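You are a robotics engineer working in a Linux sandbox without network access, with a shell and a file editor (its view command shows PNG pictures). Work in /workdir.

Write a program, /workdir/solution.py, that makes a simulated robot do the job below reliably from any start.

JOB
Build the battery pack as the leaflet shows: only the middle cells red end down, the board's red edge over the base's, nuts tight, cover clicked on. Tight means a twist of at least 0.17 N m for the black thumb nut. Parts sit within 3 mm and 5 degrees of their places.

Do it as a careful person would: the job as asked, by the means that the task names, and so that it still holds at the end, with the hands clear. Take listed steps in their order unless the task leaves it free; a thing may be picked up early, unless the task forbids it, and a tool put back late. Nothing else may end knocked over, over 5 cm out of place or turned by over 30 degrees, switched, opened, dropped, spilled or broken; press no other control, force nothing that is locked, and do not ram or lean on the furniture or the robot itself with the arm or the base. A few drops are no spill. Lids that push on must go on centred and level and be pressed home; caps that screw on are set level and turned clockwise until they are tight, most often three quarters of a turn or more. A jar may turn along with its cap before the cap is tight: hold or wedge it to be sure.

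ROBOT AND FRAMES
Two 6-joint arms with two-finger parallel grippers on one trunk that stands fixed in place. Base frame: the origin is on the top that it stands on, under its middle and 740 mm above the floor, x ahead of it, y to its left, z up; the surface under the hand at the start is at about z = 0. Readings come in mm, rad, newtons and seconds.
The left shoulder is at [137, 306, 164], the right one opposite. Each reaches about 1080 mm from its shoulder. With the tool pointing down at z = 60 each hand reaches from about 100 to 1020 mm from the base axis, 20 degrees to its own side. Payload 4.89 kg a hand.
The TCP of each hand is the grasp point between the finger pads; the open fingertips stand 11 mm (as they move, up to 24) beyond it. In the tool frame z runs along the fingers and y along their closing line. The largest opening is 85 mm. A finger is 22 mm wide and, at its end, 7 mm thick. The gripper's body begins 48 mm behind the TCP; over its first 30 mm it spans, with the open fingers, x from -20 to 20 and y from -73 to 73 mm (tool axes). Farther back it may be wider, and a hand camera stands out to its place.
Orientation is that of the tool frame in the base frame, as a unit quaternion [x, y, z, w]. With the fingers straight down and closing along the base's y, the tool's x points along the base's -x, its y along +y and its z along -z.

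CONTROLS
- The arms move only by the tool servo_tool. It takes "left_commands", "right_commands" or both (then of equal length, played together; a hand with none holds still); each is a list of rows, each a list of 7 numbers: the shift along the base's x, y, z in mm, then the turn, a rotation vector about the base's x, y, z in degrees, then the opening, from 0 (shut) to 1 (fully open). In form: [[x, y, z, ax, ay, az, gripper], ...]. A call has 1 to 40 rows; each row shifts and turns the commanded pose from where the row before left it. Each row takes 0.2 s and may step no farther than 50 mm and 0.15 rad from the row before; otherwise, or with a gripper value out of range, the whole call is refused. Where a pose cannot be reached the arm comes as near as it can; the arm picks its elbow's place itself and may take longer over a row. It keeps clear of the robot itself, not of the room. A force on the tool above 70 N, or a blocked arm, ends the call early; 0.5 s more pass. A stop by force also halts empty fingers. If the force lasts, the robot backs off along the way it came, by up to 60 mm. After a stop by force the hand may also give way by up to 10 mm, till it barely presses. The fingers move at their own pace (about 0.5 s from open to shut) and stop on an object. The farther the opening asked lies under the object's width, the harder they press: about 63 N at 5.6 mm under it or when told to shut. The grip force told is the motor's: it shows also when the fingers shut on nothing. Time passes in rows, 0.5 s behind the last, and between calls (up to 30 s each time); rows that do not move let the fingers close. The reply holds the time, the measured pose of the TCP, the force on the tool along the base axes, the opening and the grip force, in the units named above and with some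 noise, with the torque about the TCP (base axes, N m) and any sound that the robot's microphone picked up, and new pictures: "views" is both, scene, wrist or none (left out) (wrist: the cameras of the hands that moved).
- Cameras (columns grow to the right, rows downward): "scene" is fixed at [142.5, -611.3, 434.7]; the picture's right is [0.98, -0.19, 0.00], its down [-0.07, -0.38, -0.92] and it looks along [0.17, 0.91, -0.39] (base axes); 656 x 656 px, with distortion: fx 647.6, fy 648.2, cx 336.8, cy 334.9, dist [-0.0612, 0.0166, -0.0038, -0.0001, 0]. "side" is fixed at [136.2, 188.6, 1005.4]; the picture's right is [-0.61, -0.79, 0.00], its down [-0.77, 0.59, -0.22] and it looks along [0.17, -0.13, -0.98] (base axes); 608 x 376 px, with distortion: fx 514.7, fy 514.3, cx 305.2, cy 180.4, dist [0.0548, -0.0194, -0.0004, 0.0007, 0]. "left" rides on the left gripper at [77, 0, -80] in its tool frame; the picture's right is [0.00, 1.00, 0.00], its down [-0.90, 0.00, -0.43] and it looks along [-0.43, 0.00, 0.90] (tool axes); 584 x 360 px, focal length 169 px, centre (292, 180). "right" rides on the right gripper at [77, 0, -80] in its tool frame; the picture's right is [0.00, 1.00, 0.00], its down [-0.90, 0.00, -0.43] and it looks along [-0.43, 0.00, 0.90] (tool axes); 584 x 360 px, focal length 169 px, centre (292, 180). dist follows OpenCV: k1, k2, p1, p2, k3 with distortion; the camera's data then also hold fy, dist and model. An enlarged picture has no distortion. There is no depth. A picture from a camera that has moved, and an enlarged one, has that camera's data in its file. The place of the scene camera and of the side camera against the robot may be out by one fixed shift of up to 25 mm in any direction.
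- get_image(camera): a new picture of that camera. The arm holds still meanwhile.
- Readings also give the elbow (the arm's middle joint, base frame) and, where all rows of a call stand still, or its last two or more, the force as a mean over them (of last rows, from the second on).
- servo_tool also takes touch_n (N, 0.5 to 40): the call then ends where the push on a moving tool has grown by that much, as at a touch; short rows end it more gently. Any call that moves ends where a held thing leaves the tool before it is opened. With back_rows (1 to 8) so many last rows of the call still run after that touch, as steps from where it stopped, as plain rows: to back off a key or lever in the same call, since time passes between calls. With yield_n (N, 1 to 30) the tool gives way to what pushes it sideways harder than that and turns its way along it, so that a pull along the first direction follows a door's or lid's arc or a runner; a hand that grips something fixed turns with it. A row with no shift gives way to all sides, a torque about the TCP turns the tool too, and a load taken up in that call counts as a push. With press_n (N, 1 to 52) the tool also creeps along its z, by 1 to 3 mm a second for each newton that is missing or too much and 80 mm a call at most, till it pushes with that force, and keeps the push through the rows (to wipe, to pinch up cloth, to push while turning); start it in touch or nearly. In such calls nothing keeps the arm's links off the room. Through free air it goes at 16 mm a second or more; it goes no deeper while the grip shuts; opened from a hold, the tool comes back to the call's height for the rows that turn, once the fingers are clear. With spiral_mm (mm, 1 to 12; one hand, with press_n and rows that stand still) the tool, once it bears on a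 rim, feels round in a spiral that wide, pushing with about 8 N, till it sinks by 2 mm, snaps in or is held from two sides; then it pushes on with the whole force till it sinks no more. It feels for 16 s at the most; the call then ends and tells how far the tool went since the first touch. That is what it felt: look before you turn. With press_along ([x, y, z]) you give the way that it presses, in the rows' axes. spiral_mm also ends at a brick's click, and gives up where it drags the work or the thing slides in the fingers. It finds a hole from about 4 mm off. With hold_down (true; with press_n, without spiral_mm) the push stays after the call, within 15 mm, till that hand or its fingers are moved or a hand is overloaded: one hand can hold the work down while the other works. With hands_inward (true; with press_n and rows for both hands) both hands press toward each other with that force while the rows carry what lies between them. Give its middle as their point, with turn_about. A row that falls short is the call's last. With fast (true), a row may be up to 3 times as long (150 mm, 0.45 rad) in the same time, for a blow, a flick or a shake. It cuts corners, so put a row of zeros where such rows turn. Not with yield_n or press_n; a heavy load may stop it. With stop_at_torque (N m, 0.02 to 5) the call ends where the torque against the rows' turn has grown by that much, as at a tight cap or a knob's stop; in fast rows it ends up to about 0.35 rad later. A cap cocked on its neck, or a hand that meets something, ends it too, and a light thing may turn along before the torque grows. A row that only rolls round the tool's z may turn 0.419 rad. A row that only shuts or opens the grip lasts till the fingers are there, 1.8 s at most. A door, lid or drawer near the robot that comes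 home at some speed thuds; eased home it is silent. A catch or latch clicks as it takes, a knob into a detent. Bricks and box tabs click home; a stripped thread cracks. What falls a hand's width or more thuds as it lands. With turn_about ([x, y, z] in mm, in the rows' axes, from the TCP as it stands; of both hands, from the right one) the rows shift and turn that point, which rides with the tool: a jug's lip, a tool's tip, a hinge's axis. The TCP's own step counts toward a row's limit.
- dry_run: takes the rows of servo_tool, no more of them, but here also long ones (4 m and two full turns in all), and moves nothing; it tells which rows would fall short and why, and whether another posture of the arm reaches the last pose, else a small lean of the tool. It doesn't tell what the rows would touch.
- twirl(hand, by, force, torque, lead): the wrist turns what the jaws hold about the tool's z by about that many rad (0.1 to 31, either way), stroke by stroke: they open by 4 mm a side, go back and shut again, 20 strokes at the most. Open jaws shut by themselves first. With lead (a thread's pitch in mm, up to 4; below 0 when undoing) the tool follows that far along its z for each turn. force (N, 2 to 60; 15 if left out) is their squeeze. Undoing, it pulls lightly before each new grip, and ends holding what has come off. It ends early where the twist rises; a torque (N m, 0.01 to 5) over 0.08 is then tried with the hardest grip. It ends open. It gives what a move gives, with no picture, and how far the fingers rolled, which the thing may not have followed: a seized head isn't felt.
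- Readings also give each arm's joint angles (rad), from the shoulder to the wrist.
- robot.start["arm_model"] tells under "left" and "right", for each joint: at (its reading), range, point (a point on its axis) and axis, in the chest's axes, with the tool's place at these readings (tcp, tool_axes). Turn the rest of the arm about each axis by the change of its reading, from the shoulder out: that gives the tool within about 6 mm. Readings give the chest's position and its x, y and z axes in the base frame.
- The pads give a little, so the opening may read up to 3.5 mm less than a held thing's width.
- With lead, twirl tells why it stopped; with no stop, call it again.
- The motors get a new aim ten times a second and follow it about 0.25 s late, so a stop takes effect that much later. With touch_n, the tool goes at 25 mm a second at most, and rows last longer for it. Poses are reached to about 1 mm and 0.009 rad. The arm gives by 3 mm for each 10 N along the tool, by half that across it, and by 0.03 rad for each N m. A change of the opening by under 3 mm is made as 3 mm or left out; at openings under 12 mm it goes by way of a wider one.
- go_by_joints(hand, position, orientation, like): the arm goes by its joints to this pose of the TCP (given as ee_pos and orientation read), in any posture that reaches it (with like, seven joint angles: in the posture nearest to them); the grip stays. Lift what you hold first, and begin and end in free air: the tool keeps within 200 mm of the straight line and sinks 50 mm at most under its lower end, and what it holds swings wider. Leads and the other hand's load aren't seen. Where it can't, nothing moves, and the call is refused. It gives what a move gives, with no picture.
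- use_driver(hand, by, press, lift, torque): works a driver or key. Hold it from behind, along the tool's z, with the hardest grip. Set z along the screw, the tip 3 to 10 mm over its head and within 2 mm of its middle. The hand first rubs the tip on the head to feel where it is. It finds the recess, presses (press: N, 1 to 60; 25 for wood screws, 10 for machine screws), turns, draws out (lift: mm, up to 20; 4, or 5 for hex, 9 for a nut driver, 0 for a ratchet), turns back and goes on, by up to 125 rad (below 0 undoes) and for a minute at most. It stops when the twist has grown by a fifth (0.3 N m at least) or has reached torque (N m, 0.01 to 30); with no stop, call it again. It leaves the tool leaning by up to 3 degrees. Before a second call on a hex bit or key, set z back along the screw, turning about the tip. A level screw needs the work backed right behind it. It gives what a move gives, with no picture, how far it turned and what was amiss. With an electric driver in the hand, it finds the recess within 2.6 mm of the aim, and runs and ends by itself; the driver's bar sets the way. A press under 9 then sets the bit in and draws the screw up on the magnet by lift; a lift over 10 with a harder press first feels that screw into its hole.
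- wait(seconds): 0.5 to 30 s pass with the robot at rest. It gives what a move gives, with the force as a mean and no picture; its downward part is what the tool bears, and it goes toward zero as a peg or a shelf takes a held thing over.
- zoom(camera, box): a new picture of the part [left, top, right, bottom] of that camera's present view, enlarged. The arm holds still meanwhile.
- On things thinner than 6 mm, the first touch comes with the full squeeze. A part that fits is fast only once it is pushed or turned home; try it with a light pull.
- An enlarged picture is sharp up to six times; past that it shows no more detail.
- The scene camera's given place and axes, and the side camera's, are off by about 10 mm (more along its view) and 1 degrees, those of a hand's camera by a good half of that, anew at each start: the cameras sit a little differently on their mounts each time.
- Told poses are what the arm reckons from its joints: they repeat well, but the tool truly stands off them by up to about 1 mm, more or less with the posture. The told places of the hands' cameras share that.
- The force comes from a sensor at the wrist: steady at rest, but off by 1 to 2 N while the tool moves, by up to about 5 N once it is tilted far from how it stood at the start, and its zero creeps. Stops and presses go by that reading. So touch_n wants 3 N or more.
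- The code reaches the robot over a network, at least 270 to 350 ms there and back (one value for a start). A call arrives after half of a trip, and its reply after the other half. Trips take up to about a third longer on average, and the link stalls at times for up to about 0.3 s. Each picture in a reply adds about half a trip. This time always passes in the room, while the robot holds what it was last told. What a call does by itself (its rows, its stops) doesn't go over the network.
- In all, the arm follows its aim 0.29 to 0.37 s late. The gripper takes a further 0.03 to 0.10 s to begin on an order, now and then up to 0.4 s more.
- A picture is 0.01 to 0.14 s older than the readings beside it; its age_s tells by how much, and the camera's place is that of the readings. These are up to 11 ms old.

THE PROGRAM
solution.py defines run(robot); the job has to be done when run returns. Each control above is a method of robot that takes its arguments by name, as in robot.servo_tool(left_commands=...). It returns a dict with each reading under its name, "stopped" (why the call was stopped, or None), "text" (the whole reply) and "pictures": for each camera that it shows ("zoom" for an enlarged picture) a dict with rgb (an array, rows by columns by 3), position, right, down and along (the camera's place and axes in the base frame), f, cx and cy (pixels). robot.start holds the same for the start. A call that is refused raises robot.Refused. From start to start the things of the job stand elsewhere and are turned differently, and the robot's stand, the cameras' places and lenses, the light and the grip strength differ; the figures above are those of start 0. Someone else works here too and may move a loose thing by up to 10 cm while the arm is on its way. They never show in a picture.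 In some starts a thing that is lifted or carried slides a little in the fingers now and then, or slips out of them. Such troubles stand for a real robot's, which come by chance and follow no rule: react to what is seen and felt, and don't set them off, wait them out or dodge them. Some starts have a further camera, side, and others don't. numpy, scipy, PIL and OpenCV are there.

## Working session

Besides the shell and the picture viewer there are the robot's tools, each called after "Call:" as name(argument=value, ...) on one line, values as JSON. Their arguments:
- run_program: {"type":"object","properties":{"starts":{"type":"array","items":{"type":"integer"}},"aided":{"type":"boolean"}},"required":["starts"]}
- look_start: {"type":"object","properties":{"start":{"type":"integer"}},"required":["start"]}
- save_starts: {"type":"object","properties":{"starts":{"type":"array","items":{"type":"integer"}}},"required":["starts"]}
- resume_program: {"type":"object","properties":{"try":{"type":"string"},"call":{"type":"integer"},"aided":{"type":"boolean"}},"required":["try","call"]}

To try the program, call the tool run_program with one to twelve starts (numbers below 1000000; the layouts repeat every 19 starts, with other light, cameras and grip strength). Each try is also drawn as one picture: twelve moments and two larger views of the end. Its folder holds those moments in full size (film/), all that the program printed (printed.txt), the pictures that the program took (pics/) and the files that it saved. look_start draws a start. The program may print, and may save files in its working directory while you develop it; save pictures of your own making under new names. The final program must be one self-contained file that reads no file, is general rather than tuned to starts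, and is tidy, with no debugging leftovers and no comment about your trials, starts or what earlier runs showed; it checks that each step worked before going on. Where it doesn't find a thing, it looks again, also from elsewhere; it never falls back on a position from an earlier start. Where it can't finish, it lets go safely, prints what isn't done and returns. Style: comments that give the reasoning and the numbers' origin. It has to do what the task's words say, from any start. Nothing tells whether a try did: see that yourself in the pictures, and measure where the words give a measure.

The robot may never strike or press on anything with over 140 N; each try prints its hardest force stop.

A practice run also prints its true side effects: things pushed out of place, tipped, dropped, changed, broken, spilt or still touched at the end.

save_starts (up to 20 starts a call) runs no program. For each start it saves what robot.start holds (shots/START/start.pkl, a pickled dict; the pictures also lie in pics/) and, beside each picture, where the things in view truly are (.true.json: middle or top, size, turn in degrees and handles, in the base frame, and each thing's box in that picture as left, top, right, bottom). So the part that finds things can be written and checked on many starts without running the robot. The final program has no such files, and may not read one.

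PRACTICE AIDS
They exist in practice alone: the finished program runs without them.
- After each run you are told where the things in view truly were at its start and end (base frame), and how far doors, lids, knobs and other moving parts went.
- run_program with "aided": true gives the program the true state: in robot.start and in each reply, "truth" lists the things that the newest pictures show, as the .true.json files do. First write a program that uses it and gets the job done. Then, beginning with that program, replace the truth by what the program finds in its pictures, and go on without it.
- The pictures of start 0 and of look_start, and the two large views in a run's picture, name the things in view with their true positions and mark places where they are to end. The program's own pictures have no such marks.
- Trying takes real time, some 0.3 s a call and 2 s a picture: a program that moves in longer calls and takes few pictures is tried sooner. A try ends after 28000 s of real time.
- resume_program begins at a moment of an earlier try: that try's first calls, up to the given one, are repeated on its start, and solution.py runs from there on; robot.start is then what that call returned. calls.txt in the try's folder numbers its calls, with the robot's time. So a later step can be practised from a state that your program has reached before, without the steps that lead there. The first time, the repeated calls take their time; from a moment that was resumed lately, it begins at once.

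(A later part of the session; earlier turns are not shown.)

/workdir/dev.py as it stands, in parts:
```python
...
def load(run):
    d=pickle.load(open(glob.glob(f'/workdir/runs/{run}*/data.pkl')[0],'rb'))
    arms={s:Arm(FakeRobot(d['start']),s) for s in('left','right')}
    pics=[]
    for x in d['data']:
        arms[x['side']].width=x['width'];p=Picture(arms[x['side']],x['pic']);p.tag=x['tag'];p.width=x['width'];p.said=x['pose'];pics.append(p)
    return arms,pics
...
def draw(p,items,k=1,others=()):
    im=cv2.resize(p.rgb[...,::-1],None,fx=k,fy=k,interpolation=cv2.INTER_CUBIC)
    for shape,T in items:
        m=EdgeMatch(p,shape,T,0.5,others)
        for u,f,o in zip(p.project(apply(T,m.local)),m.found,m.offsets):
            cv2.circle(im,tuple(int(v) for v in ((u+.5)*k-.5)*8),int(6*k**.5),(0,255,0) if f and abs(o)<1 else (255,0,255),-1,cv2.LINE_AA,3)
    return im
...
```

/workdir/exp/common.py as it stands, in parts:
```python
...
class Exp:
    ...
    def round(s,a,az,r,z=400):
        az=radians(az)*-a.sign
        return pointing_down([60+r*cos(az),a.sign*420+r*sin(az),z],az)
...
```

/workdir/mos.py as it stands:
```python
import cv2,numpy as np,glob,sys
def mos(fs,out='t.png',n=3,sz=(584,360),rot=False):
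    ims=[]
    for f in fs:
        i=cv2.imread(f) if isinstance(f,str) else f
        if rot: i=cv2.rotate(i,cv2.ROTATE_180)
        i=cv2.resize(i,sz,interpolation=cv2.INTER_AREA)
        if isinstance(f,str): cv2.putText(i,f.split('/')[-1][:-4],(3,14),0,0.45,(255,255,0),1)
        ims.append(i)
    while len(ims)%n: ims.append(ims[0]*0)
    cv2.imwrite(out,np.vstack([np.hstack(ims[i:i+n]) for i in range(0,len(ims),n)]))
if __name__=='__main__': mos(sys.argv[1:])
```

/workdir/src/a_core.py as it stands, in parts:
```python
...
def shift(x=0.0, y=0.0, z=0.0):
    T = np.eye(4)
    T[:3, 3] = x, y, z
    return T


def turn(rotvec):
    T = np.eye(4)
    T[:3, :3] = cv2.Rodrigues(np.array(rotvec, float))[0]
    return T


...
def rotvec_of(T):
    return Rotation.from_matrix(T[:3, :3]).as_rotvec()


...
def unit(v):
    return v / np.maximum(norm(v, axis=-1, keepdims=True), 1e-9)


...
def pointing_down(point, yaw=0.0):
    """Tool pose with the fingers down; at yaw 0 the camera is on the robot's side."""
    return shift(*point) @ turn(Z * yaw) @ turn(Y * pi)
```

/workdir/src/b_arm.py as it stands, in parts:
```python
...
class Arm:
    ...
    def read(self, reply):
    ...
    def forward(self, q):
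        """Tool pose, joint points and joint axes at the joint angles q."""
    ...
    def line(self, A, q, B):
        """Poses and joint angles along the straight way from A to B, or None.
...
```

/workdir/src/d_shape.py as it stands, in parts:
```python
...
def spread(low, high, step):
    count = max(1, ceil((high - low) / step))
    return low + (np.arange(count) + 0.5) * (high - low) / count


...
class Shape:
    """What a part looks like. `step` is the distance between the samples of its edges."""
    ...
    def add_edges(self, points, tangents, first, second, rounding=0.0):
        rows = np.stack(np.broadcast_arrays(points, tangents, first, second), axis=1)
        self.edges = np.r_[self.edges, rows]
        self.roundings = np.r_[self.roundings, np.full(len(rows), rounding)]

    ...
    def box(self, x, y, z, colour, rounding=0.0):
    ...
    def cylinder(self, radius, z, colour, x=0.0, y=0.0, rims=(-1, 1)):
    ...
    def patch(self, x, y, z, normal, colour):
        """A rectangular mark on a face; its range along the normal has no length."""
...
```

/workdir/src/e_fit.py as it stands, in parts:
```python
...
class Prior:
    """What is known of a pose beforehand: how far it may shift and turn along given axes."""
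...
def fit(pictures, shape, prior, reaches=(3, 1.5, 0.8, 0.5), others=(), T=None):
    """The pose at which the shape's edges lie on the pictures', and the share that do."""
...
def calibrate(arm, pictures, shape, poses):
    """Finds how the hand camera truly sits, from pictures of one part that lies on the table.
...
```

View /workdir/runs/009_start5/film.png

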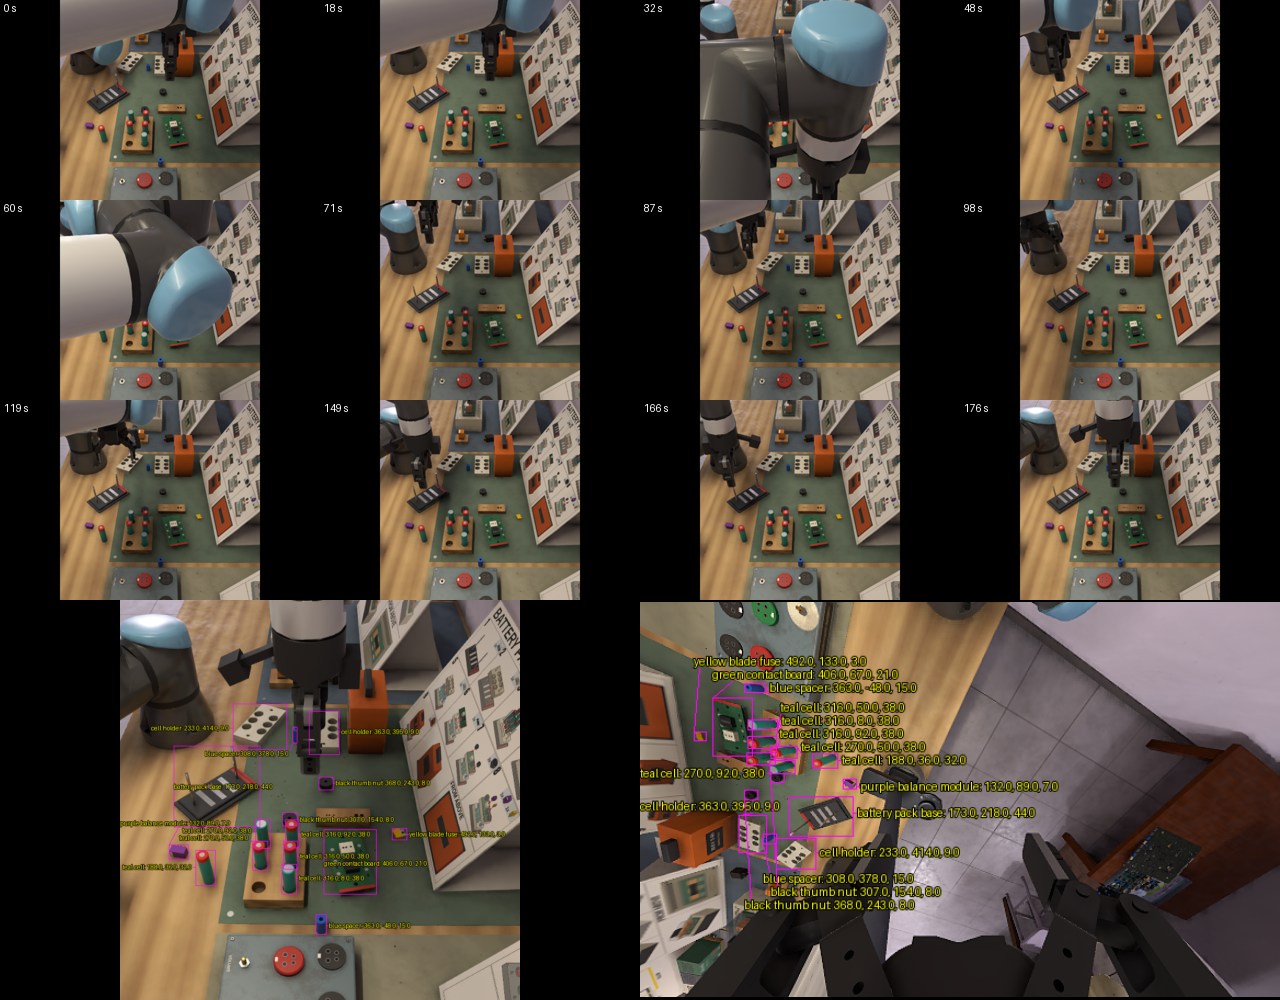

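```bash
cd /workdir && sed -n '95,125p' runs/009_start5/calls.txt | cut -c1-200; cat > t2.py <<'E'
from dev import *
exec(open('exp/common.py').read())
arms,pics=load('009_start5')
a=arms['right'];e=Exp.__new__(Exp)
A=pointing_down([300,-60,330]);w=a.line(a.aim,a.q,A);q=w[-1][1]
for T in (e.round(a,40,400),e.round(a,80,310),e.round(a,115,310),e.round(a,150,400)):
    for t,q in a.line(A,q,T):
        print(t[:3,3],np.degrees(q),a.forward(q)[1][1:3].ravel())
    A=T
import glob
for n in range(19):
    s=pickle.load(open(f'shots/{n}/start.pkl','rb'))
    print(n,[(s[k+'_ee_pos'],s[k+'_elbow'],round(np.degrees(s[k+'_joint angles'][0]))) for k in('left','right')],s['arm_model']['right']['point'][0],s['chest position'])
E
python t2.py
```

```text
95 108.9 s servo_tool
96 109.2 s zoom
97 109.7 s dry_run
98 118.6 s servo_tool
99 120.0 s servo_tool
100 120.3 s zoom
101 120.7 s dry_run
102 123.0 s servo_tool
103 123.4 s zoom
104 123.8 s dry_run
105 128.6 s servo_tool
106 128.9 s dry_run
107 134.5 s servo_tool
108 134.8 s dry_run
109 139.8 s servo_tool
110 140.1 s dry_run
111 142.2 s servo_tool
112 142.6 s dry_run
113 145.7 s servo_tool
114 146.0 s zoom
115 146.4 s dry_run
116 148.6 s servo_tool
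117 148.9 s zoom
118 149.3 s dry_run
119 151.6 s servo_tool
120 152.0 s zoom
121 152.4 s dry_run
122 157.2 s servo_tool
123 157.5 s zoom
124 158.0 s dry_run
125 160.3 s servo_tool
[ 333.21 -111.44  365.  ] [ 29.53 -13.75  99.35  85.6   90.     9.54] [  -7.83 -300.15  164.1   -31.13 -463.9   576.99]
[ 366.42 -162.88  400.  ] [ 20.46 -14.89  95.02  80.14  90.   -19.54] [  11.95 -290.92  164.1   -44.57 -451.83  574.9 ]
[ 303.27 -150.84  400.  ] [ 26.26 -20.19  98.55  78.37  90.   -23.73] [  -0.88 -296.46  164.1   -74.42 -478.83  563.06]
[ 240.12 -138.8   400.  ] [ 33.76 -24.36 100.97  76.62  90.   -26.23] [ -16.5  -305.49  164.1   -89.4  -511.8   551.35]
[ 176.98 -126.75  400.  ] [ 43.21 -27.02 102.34  75.33  90.   -26.79] [ -34.29 -319.64  164.1   -85.31 -547.31  542.79]
[ 113.83 -114.71  400.  ] [ 54.46 -27.86 102.75  74.9   90.   -25.53] [ -52.1  -340.01  164.1   -60.91 -577.73  539.93]
[  52.22 -122.82  400.  ] [ 64.78 -29.74 103.61  73.88  90.   -26.88] [ -64.65 -361.43  164.1   -35.94 -607.97  533.2 ]
[  -9.4  -130.93  400.  ] [ 76.78 -29.73 103.61  73.89  90.   -26.55] [ -74.14 -388.65  164.1     5.18 -623.8   533.23]
[ -71.01 -139.04  400.  ] [ 89.43 -27.84 102.74  74.91  90.   -25.56] [ -77.78 -418.85  164.1    51.25 -618.61  539.98]
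[-142.81 -166.03  400.  ] [104.29 -25.63 101.65  76.03  90.   -22.37] [ -73.51 -454.29  164.1    98.81 -600.06  547.37]
[-214.61 -193.01  400.  ] [118.32 -21.1   99.11  78.03  90.   -20.01] [ -61.26 -485.69  164.1   126.62 -558.17  560.69]
[-286.41 -220.    400.  ] [130.41 -14.86  95.    80.14  90.   -19.59] [ -44.86 -509.66  164.1   125.54 -507.74  574.95]
0 [([414.0, 497.5, 339.6], [-64.0, 327.9, 559.8], -34), ([474.8, -10.7, 285.4], [124.1, -373.0, 582.0], 31)] [60.0, -420.0, 0.0] [0.1, -0.0, 164.0]
1 [([612.8, 446.3, 319.7], [106.0, 426.2, 587.1], -17), ([467.3, -84.0, 369.4], [73.9, -406.0, 589.2], 25)] [60.0, -420.0, 0.0] [0.0, 0.0, 164.1]
2 [([527.8, 376.5, 275.8], [27.0, 406.1, 588.0], -11), ([551.9, -100.8, 297.1], [134.0, -386.1, 580.8], 20)] [60.0, -420.0, 0.0] [0.1, -0.2, 163.9]
3 [([585.5, 257.4, 289.3], [105.0, 411.1, 587.0], 3), ([496.4, -262.2, 363.7], [12.1, -416.1, 586.1], 3)] [60.0, -420.0, 0.0] [0.0, -0.2, 163.8]
4 [([528.9, 187.2, 333.5], [72.0, 410.1, 589.0], 12), ([501.2, -252.1, 331.7], [20.1, -416.1, 587.0], 4)] [60.0, -420.0, 0.0] [0.0, 0.1, 163.8]
5 [([354.3, 510.7, 287.7], [-91.9, 269.1, 531.1], -43), ([383.7, 62.0, 278.3], [111.9, -362.0, 582.1], 43)] [60.0, -420.0, 0.0] [0.2, -0.2, 164.1]
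6 [([607.6, 358.8, 353.5], [103.2, 419.1, 587.0], -8), ([554.9, -83.7, 350.2], [141.8, -380.0, 579.0], 21)] [60.0, -420.0, 0.0] [-0.1, -0.1, 164.0]
7 [([558.8, 46.9, 308.0], [164.0, 364.8, 573.0], 24), ([483.5, -404.1, 352.0], [-23.8, -387.9, 578.9], -16)] [60.0, -420.0, 0.0] [0.1, -0.0, 164.1]
8 [([573.9, 213.7, 359.1], [104.0, 407.1, 587.1], 8), ([503.3, -246.9, 321.5], [25.0, -416.0, 588.1], 5)] [60.0, -420.0, 0.0] [-0.1, 0.0, 164.1]
9 [([521.9, 207.0, 344.2], [57.1, 413.1, 589.1], 10), ([517.0, -218.1, 373.5], [50.3, -414.0, 589.1], 8)] [60.0, -420.0, 0.0] [-0.1, 0.1, 164.0]
10 [([575.6, 399.3, 344.9], [68.0, 415.1, 589.0], -13), ([530.3, -182.9, 328.2], [76.0, -408.9, 589.0], 12)] [60.0, -420.0, 0.0] [-0.1, 0.0, 164.1]
11 [([431.8, 587.9, 345.8], [-11.8, 341.8, 575.1], -43), ([383.7, 58.2, 357.9], [107.0, -367.8, 583.0], 43)] [60.0, -420.0, 0.0] [-0.0, 0.1, 164.0]
12 [([605.2, 404.8, 319.6], [97.9, 420.9, 587.0], -13), ([521.7, -206.9, 266.6], [65.9, -412.0, 589.0], 10)] [60.0, -420.0, 0.0] [-0.0, -0.0, 164.1]
13 [([591.6, 246.8, 365.1], [111.1, 409.0, 586.2], 4), ([610.0, -307.5, 283.8], [117.9, -414.9, 584.9], -2)] [60.0, -420.0, 0.0] [0.1, -0.0, 164.0]
14 [([559.7, 31.0, 330.3], [171.0, 359.0, 570.0], 26), ([414.2, -435.3, 310.3], [-86.0, -344.9, 555.9], -25)] [60.0, -420.0, 0.0] [-0.1, -0.2, 164.2]
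15 [([624.4, 274.0, 314.0], [136.1, 411.2, 582.0], 1), ([581.9, -140.6, 303.5], [142.0, -391.0, 580.0], 15)] [60.0, -420.0, 0.0] [-0.1, -0.0, 164.0]
16 [([489.1, 275.4, 360.6], [1.3, 413.8, 584.8], 1), ([541.2, -150.0, 310.7], [100.9, -401.9, 587.0], 15)] [60.0, -420.0, 0.0] [0.0, 0.0, 164.0]
17 [([575.2, 179.6, 302.7], [120.1, 401.0, 583.8], 11), ([501.9, -396.2, 325.9], [-5.9, -395.9, 582.9], -14)] [60.0, -420.0, 0.0] [0.0, -0.1, 164.2]
18 [([519.3, 212.7, 359.4], [51.9, 414.1, 589.1], 9), ([501.8, -250.5, 353.5], [21.9, -416.0, 587.1], 5)] [60.0, -420.0, 0.0] [-0.1, -0.0, 164.0]
```

```bash
cd /workdir && cat > t2.py <<'E'
from dev import *
for n in range(19):
    s=pickle.load(open(f'shots/{n}/start.pkl','rb'))
    print(n,{k:np.round(v['position']) for k,v in s['pictures'].items() if k in('scene','side')})
mos([f'shots/{n}/pics/000_scene.png' for n in range(19)],n=5,sz=(380,380))
E
python t2.py
```

```text
0 {'scene': array([ 142., -611.,  435.]), 'side': array([ 136.,  189., 1005.])}
1 {'scene': array([  -4., -296.,  903.]), 'side': array([401., 639., 902.])}
2 {'scene': array([-86.,  19., 805.]), 'side': array([594., 822., 367.])}
3 {'scene': array([ 306., -642.,  668.]), 'side': array([  57., -100.,  979.])}
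4 {'scene': array([235., 732., 625.]), 'side': array([   8., -615.,  622.])}
5 {'scene': array([ 351., -409.,  629.]), 'side': array([141., 252., 969.])}
6 {'scene': array([ 460., -623.,  680.]), 'side': array([ 53., 796., 681.])}
7 {'scene': array([501., 618., 703.]), 'side': array([ -51.,  -62., 1036.])}
8 {'scene': array([518., 664., 616.]), 'side': array([ -71., -757.,  618.])}
9 {'scene': array([  62., -629.,  627.]), 'side': array([442., 784., 628.])}
10 {'scene': array([ 317., -688.,  644.]), 'side': array([ -76.,  -45., 1028.])}
11 {'scene': array([ 364., -430.,  622.]), 'side': array([ 37., 215., 999.])}
12 {'scene': array([507., 916., 444.]), 'side': array([  26.,  -59., 1041.])}
13 {'scene': array([286., 666., 758.]), 'side': array([ 103.,   47., 1040.])}
14 {'scene': array([196., 663., 625.]), 'side': array([  89., -253., 1005.])}
15 {'scene': array([ 320., -622.,  673.]), 'side': array([  64., -100.,  984.])}
16 {'scene': array([  79.,  -69., 1018.]), 'side': array([ 498.,  160., 1357.])}
17 {'scene': array([  86., -503.,  886.]), 'side': array([276., 495., 882.])}
18 {'scene': array([147., 668., 722.]), 'side': array([  67., 1237., 1204.])}
```

View /workdir/t.png

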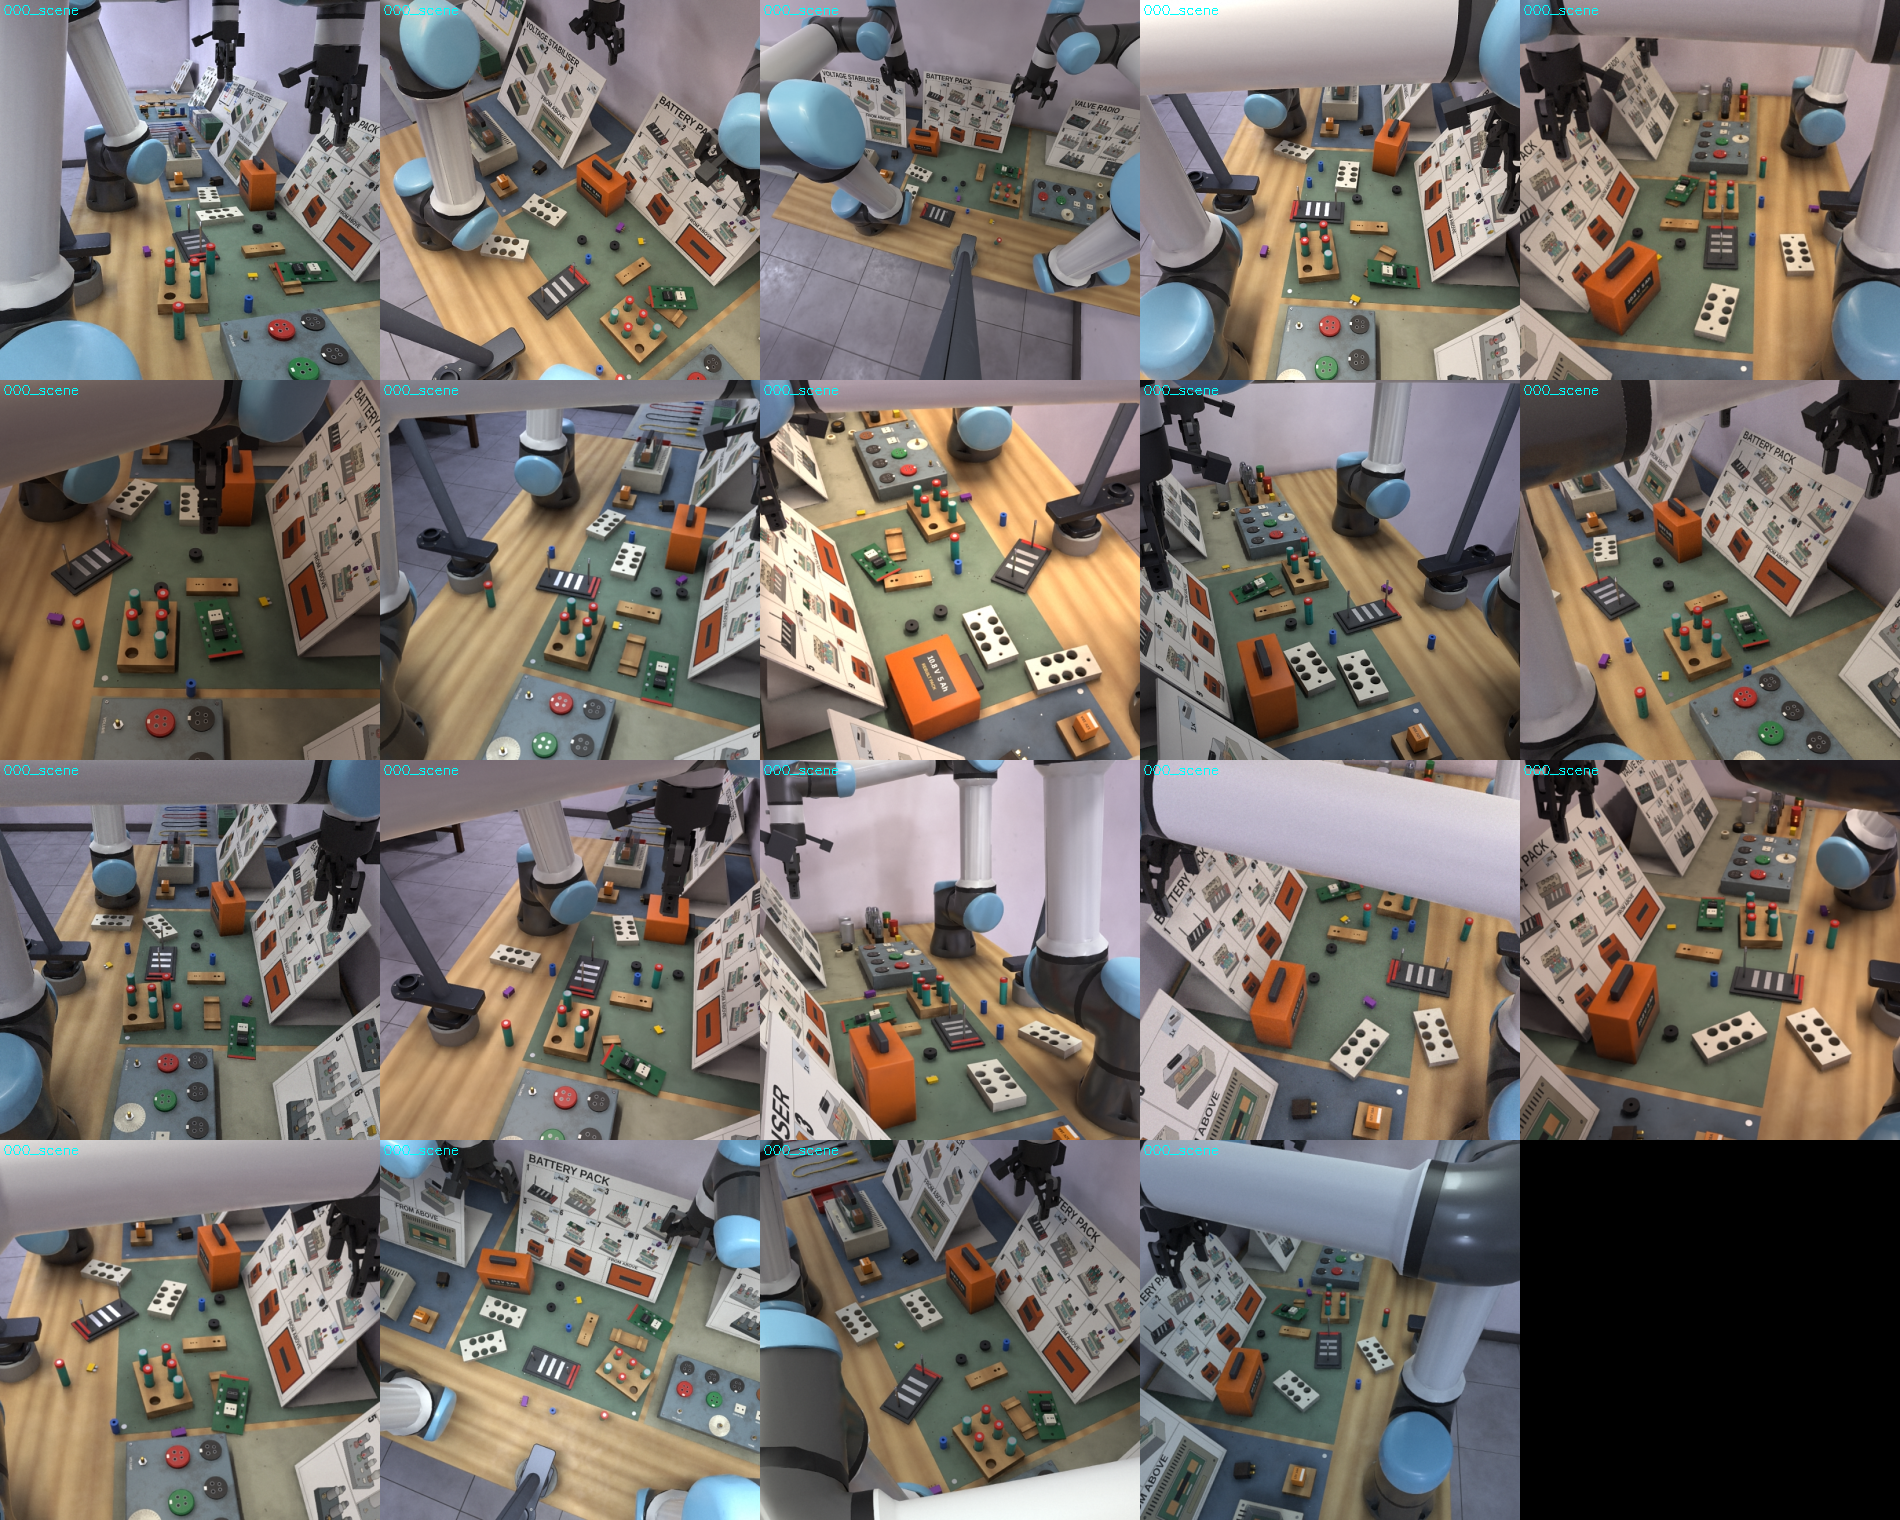

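```bash
cd /workdir
cat > t2.py <<'E'
from dev import *
def base(L=69,W=38,h1=6,l=61.2,w=31.2,h2=13,sw=5.1,sl=24.1,zs=.3,r0=52.8,r1=58.9,rw=27.1,q0=62.8,q1=68.8,qw=33.3,top=88.5,rs=2.4,ro=1.):
    s=Shape().box((-L,L),(-W,W),(0,h1),'black',ro).box((-l,l),(-w,w),(h1-2,h2),'black',ro)
    for x in(-24,0,24): s.patch((x-sw,x+sw),(-sl,sl),(h2+zs,h2+zs),Z,None)
    s.patch((r0,r1),(-rw,rw),(h2+zs,h2+zs),Z,'red').patch((q0,q1),(-qw,qw),(h1+zs,h1+zs),Z,'red')
    for x in(-47,47): s.cylinder(rs,(h2,top),None,x,0,rims=())
    return s
B=base();out={};ims=[]
for n,(x,y,yaw) in {0:(252,118,-84),1:(219,76,6),5:(173,218,46),7:(141,26,-141)}.items():
    arms,pics=load(f'009_start{n}');T0=shift(x,y,0)@turn(Z*radians(yaw))
    for a in arms.values():
        P=[p for p in pics if p.tag=='base' and p.arm is a]
        Ts=[max((fit([p],B,Prior(shift(dx,dy,0)@T0,[20,20,10],[1,1,5]),(6,4,3,2,1,.5)) for dx in(-8,0,8) for dy in(-8,0,8)),key=lambda r:r[1])[0] for p in P]
        print(n,a.side,len(P),'%.2f'%calibrate(a,P,B,Ts),(a.told_mount@a.camera_error)[:3,3],np.degrees(rotvec_of(a.camera_error)))
        T,sc=fit(P,B,Prior(T0,[5,5,5],[2,2,2]),(1.5,1,.5));print('  T',T[:3,3],np.degrees(rotvec_of(T)))
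        E=[]
        for p in P:
            t,s=fit([p],B,Prior(T,[5,5,5],[2,2,2]),(1,.5));E.append([*(t[:3,3]-T[:3,3]),*np.degrees(rotvec_of(t@inv(T))),s])
        print('  std',np.std(E,0),'max',np.abs(E).max(0))
        out[n,a.side]=a.camera_error
        if n==0: ims+=[cv2.convertScaleAbs(p.rgb[...,::-1].copy(),alpha=1.5) for p in pics if p.tag=='finger' and p.arm is a]
pickle.dump(out,open('cal009.pkl','wb'))
mos(ims,n=3)
E
time python t2.py
```

```text
0 left 9 0.43 [ 84.54  -1.36 -88.31] [-0.98 -0.88  0.15]
  T [252.3  118.09  -0.03] [  0.19  -0.24 -84.09]
  std [0.44 0.57 0.88 0.77 0.82 0.15 0.2 ] max [0.91 1.05 2.55 1.27 1.66 0.4  0.93]
0 right 9 0.27 [ 84.01  -1.99 -80.38] [-0.95 -0.53 -1.18]
  T [252.05 118.1   -0.15] [  0.34   0.04 -83.9 ]
  std [0.3  0.35 1.03 0.33 0.33 0.33 0.05] max [0.6  0.62 2.   0.66 0.84 0.67 0.48]
1 left 9 0.60 [ 75.26   1.16 -66.08] [0.03 0.46 0.13]
  T [218.25  76.04   0.24] [0.12 0.1  5.77]
  std [0.23 0.18 0.39 0.12 0.19 0.08 0.05] max [0.62 0.35 0.81 0.25 0.39 0.21 0.89]
1 right 9 0.82 [ 74.22  -3.39 -85.89] [ 0.43  0.58 -0.23]
  T [218.88  76.61  -0.  ] [ 0.   -0.17  5.81]
  std [0.12 0.14 0.27 0.15 0.15 0.05 0.07] max [0.21 0.21 0.64 0.26 0.29 0.12 0.95]
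5 left 7 0.83 [ 69.92  -4.38 -82.96] [ 0.27  0.06 -0.15]
  T [172.75 218.26  -0.  ] [ 0.17 -0.1  45.57]
  std [0.19 0.28 0.28 0.09 0.07 0.04 0.05] max [0.42 0.48 0.93 0.14 0.14 0.06 0.97]
5 right 9 0.78 [ 78.81   0.31 -84.27] [-0.55  0.48  0.11]
  T [173.51 218.17  -0.07] [ 0.17 -0.28 45.74]
  std [0.16 0.2  0.27 0.11 0.18 0.02 0.06] max [0.38 0.34 0.71 0.22 0.42 0.09 0.96]
7 left 9 0.54 [ 74.51   0.93 -83.77] [-0.18 -0.   -0.08]
  T [140.79  25.98   0.11] [  -0.17   -0.01 -140.59]
  std [0.29 0.36 0.35 0.21 0.1  0.04 0.04] max [0.46 0.64 1.08 0.51 0.2  0.16 0.98]
7 right 9 0.33 [ 69.1   -2.43 -71.4 ] [ 0.38  1.96 -0.47]
  T [141.12  25.84   1.  ] [  -0.06    0.14 -140.92]
  std [0.32 0.4  1.53 0.52 0.46 0.15 0.19] max [0.67 0.96 3.21 0.98 1.11 0.55 0.95]
real	0m19.775s
user	0m21.408s
sys	0m0.284s
```

View /workdir/t.png

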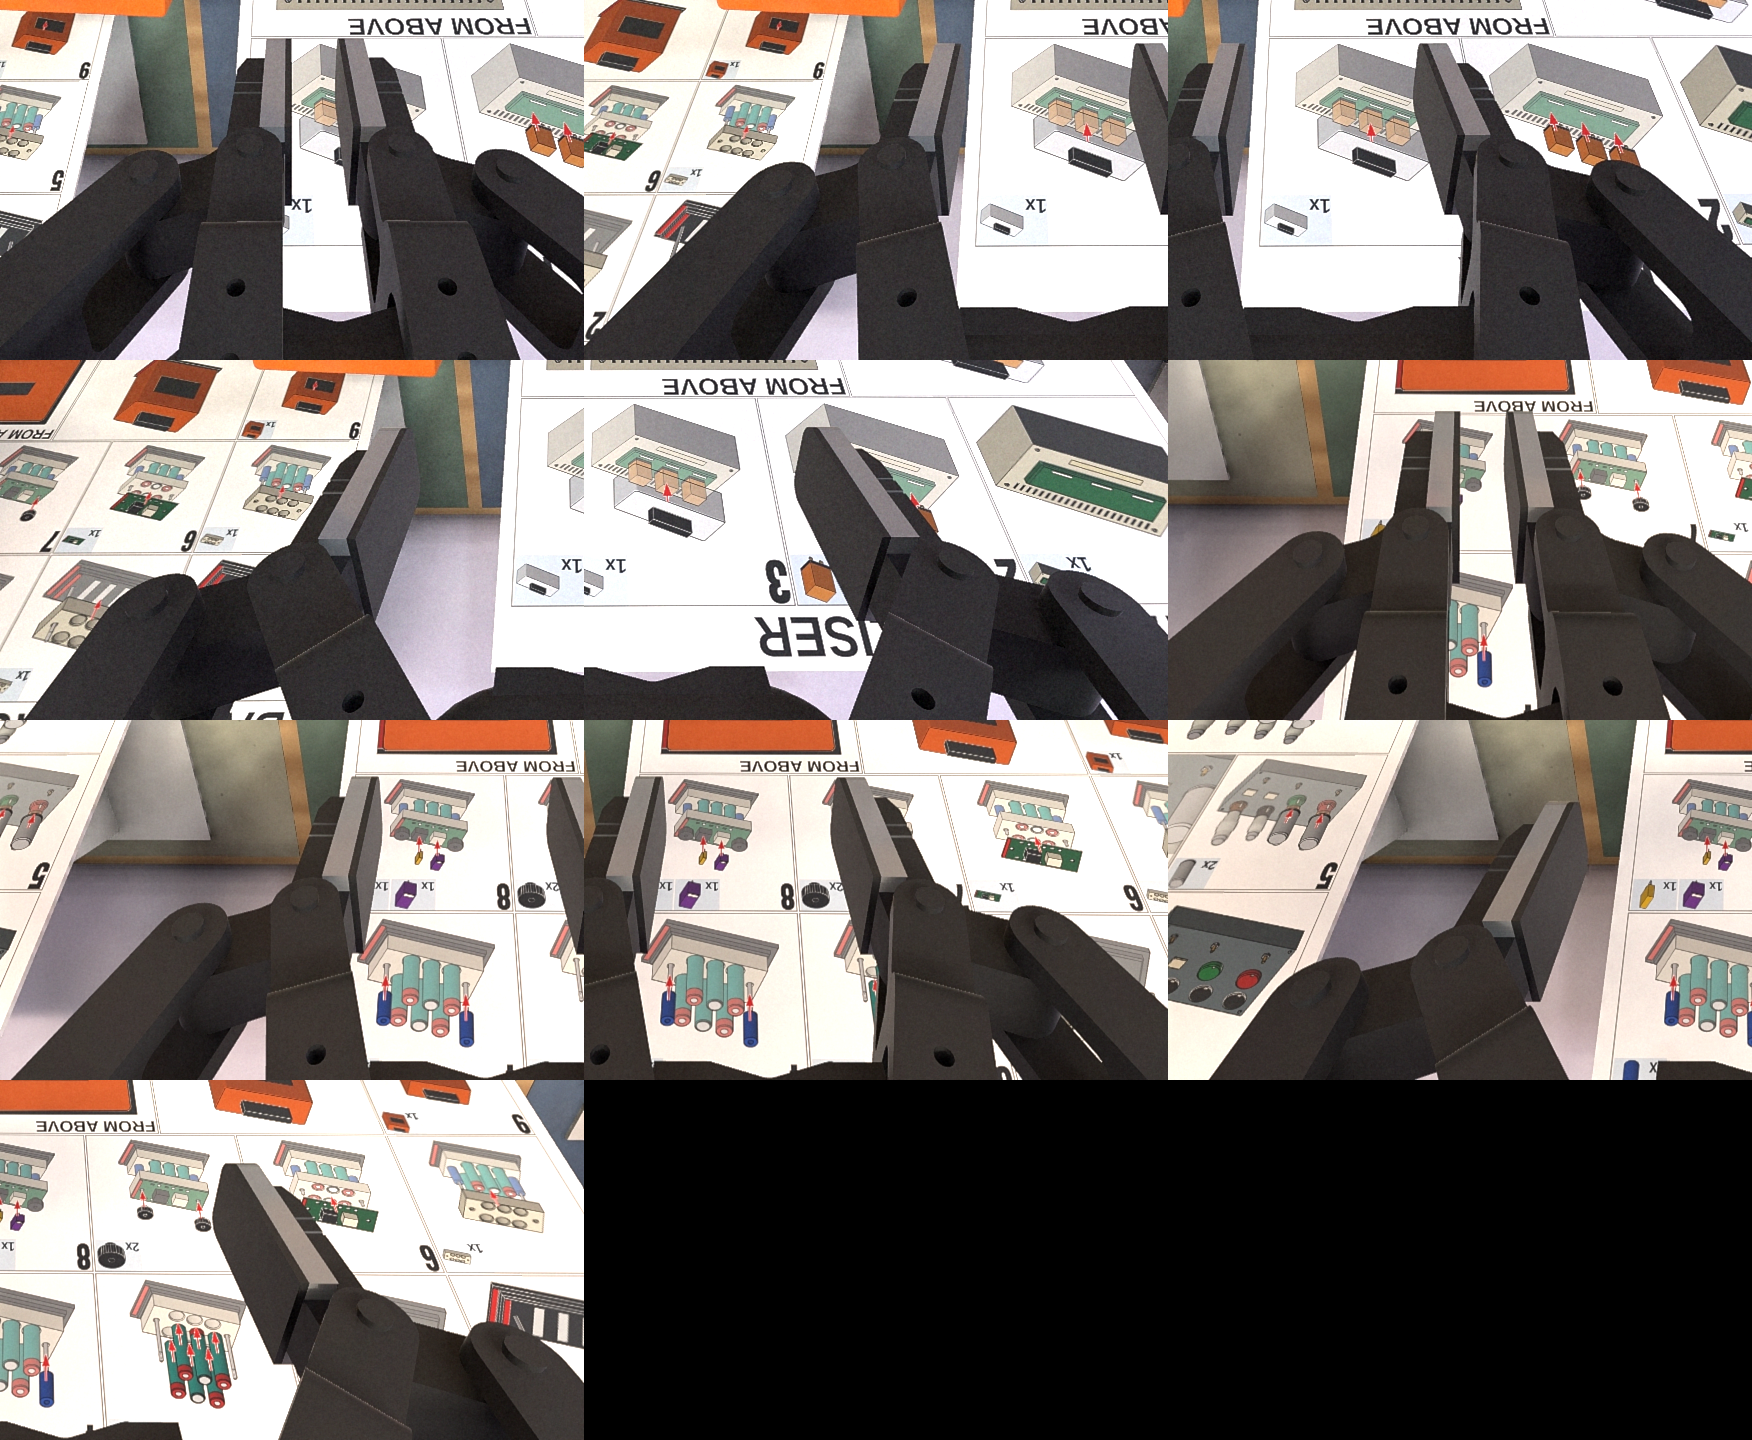

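```bash
cd /workdir && cat > t2.py <<'E'
from dev import *
src=open('t2.py').read()
def base(L=69,W=38,h1=6,l=61.2,w=31.2,h2=13,sw=5.1,sl=24.1,zs=.3,r0=52.8,r1=58.9,rw=27.1,q0=62.8,q1=68.8,qw=33.3,top=88.5,rs=2.4,ro=1.):
    s=Shape().box((-L,L),(-W,W),(0,h1),'black',ro).box((-l,l),(-w,w),(h1-2,h2),'black',ro)
    for x in(-24,0,24): s.patch((x-sw,x+sw),(-sl,sl),(h2+zs,h2+zs),Z,None)
    s.patch((r0,r1),(-rw,rw),(h2+zs,h2+zs),Z,'red').patch((q0,q1),(-qw,qw),(h1+zs,h1+zs),Z,'red')
    for x in(-47,47): s.cylinder(rs,(h2,top),None,x,0,rims=())
    return s
def pads(w=85,inner=0,th=7,tip=11,back=-26.5,half=11,c=5):
    s=Shape(1.)
    for g in(-1,1):
        y0,y1=g*(w/2+inner),g*(w/2+inner+th)
        def line(a,b):
            a,b=np.array(a,float),np.array(b,float);n=unit(np.array([77,0,-80])-a)
            s.add_edges(a+spread(0,1,1/norm(b-a))[:,None]*(b-a),unit(b-a),n,n)
        line((half,y0,back+1),(half,y0,tip-c));line((half,y1,back+1),(half,y1,tip-c))
        line((-half,y0,back+1),(-half,y0,tip-c));line((half-c,y0,tip),(c-half,y0,tip))
        line((half,y0+g*.7,back),(half,y1-g*.7,back));line((half-1,y0,back),(1-half,y0,back))
    return s
if __name__=='__main__':
  B=base();out={};ims=[]
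  for n,(x,y,yaw) in {0:(252,118,-84),1:(219,76,6),5:(173,218,46),7:(141,26,-141)}.items():
    arms,pics=load(f'009_start{n}');T0=shift(x,y,0)@turn(Z*radians(yaw))
    for a in arms.values():
        F=[p for p in pics if p.tag=='finger' and p.arm is a and p.width>80]
        for p in F: p.fingers=[]
        tool=F[0].tool
        R=[fit(F,pads(),Prior(tool,[6,6,6],[.6,.6,.6]),(3,2,1,.5,.3),T=tool@shift(dx*.7+dz*.7,dy,dx*.7-dz*.7)) for dx in range(-12,13,4) for dy in range(-12,13,4) for dz in(-6,6)]
        T,sc=max(R,key=lambda r:r[1])
        ims.append(cv2.convertScaleAbs(draw(F[0],[(pads(),T)],2)[:,400:],alpha=1.5))
        a.camera_error=inv(F[0].told)@tool@inv(T)@F[0].told;e1=a.camera_error
        print(n,a.side,F[0].width,'%.2f'%sc,(a.told_mount@a.camera_error)[:3,3],np.degrees(rotvec_of(a.camera_error)))
        P=[p for p in pics if p.tag=='base' and p.arm is a]
        Ts=[max((fit([p],B,Prior(shift(dx,dy,0)@T0,[20,20,10],[1,1,5]),(3,2,1,.5)) for dx in(-2,2) for dy in(-2,2)),key=lambda r:r[1])[0] for p in P]
        print('     multi',len(P),'%.2f'%calibrate(a,P,B,Ts),(a.told_mount@a.camera_error)[:3,3],np.degrees(rotvec_of(a.camera_error)))
        D=a.told_mount@e1@inv(a.told_mount@a.camera_error);print('          diff',D[:3,3],np.degrees(rotvec_of(D)))
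        out[n,a.side]=a.camera_error,e1
  pickle.dump(out,open('cal009.pkl','wb'))
  mos(ims,n=3,sz=(600,560))
E
time python t2.py
```

```text
0 left 85.2 0.50 [ 68.81   1.56 -80.78] [ 0.86 -0.62  0.85]
     multi 9 0.27 [ 69.87  -2.14 -80.49] [ 1.   -0.28  0.91]
          diff [-1.26  3.13 -0.45] [ 0.33 -0.14  0.09]
0 right 84.8 0.45 [ 67.07 -14.84 -81.03] [ 0.    0.7  -1.42]
     multi 9 0.17 [ 64.78 -17.29 -82.45] [ 0.95  1.29 -1.63]
          diff [0.8  1.34 0.46] [ 0.43 -0.95  0.44]
1 left 84.7 0.35 [ 78.13   4.37 -70.93] [ 0.39  0.46 -0.28]
     multi 9 0.34 [ 77.12  -3.44 -69.96] [0.02 1.74 0.1 ]
          diff [ 1.45  5.9  -0.42] [1.32 0.37 0.21]
1 right 84.7 0.71 [ 74.78  -2.56 -86.1 ] [ 0.19  0.3  -0.16]
     multi 9 0.81 [ 74.55  -3.46 -85.86] [ 0.37  0.57 -0.18]
          diff [-0.05  0.37 -0.47] [ 0.23 -0.19  0.14]
5 left 85.2 0.60 [ 70.59  -5.02 -80.31] [0.14 0.19 0.12]
     multi 7 0.79 [ 70.09  -4.42 -82.86] [ 0.27  0.1  -0.35]
          diff [ 0.28 -0.66  2.37] [-0.28 -0.13  0.38]
5 right 85.2 0.72 [ 78.99   0.15 -84.49] [-0.55  0.35  0.15]
     multi 9 0.82 [ 78.8    0.53 -84.15] [-0.57  0.41  0.23]
          diff [ 0.22 -0.45 -0.3 ] [ 0.09  0.02 -0.04]
7 left 85.2 0.47 [ 78.38  -0.91 -87.9 ] [-0.23 -0.23  0.36]
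     multi 9 0.76 [ 74.11   2.56 -84.33] [-0.08 -0.43  0.26]
          diff [ 4.05 -3.14 -3.75] [-0.22 -0.15  0.  ]
7 right 84.8 0.40 [ 70.36   4.95 -78.33] [-0.39 -0.28  0.57]
     multi 9 0.33 [ 71.01   1.6  -77.07] [-0.16  0.51  0.14]
          diff [-0.94  1.75 -1.57] [ 0.53 -0.24  0.73]
real	0m18.496s
user	0m20.187s
sys	0m0.291s
```

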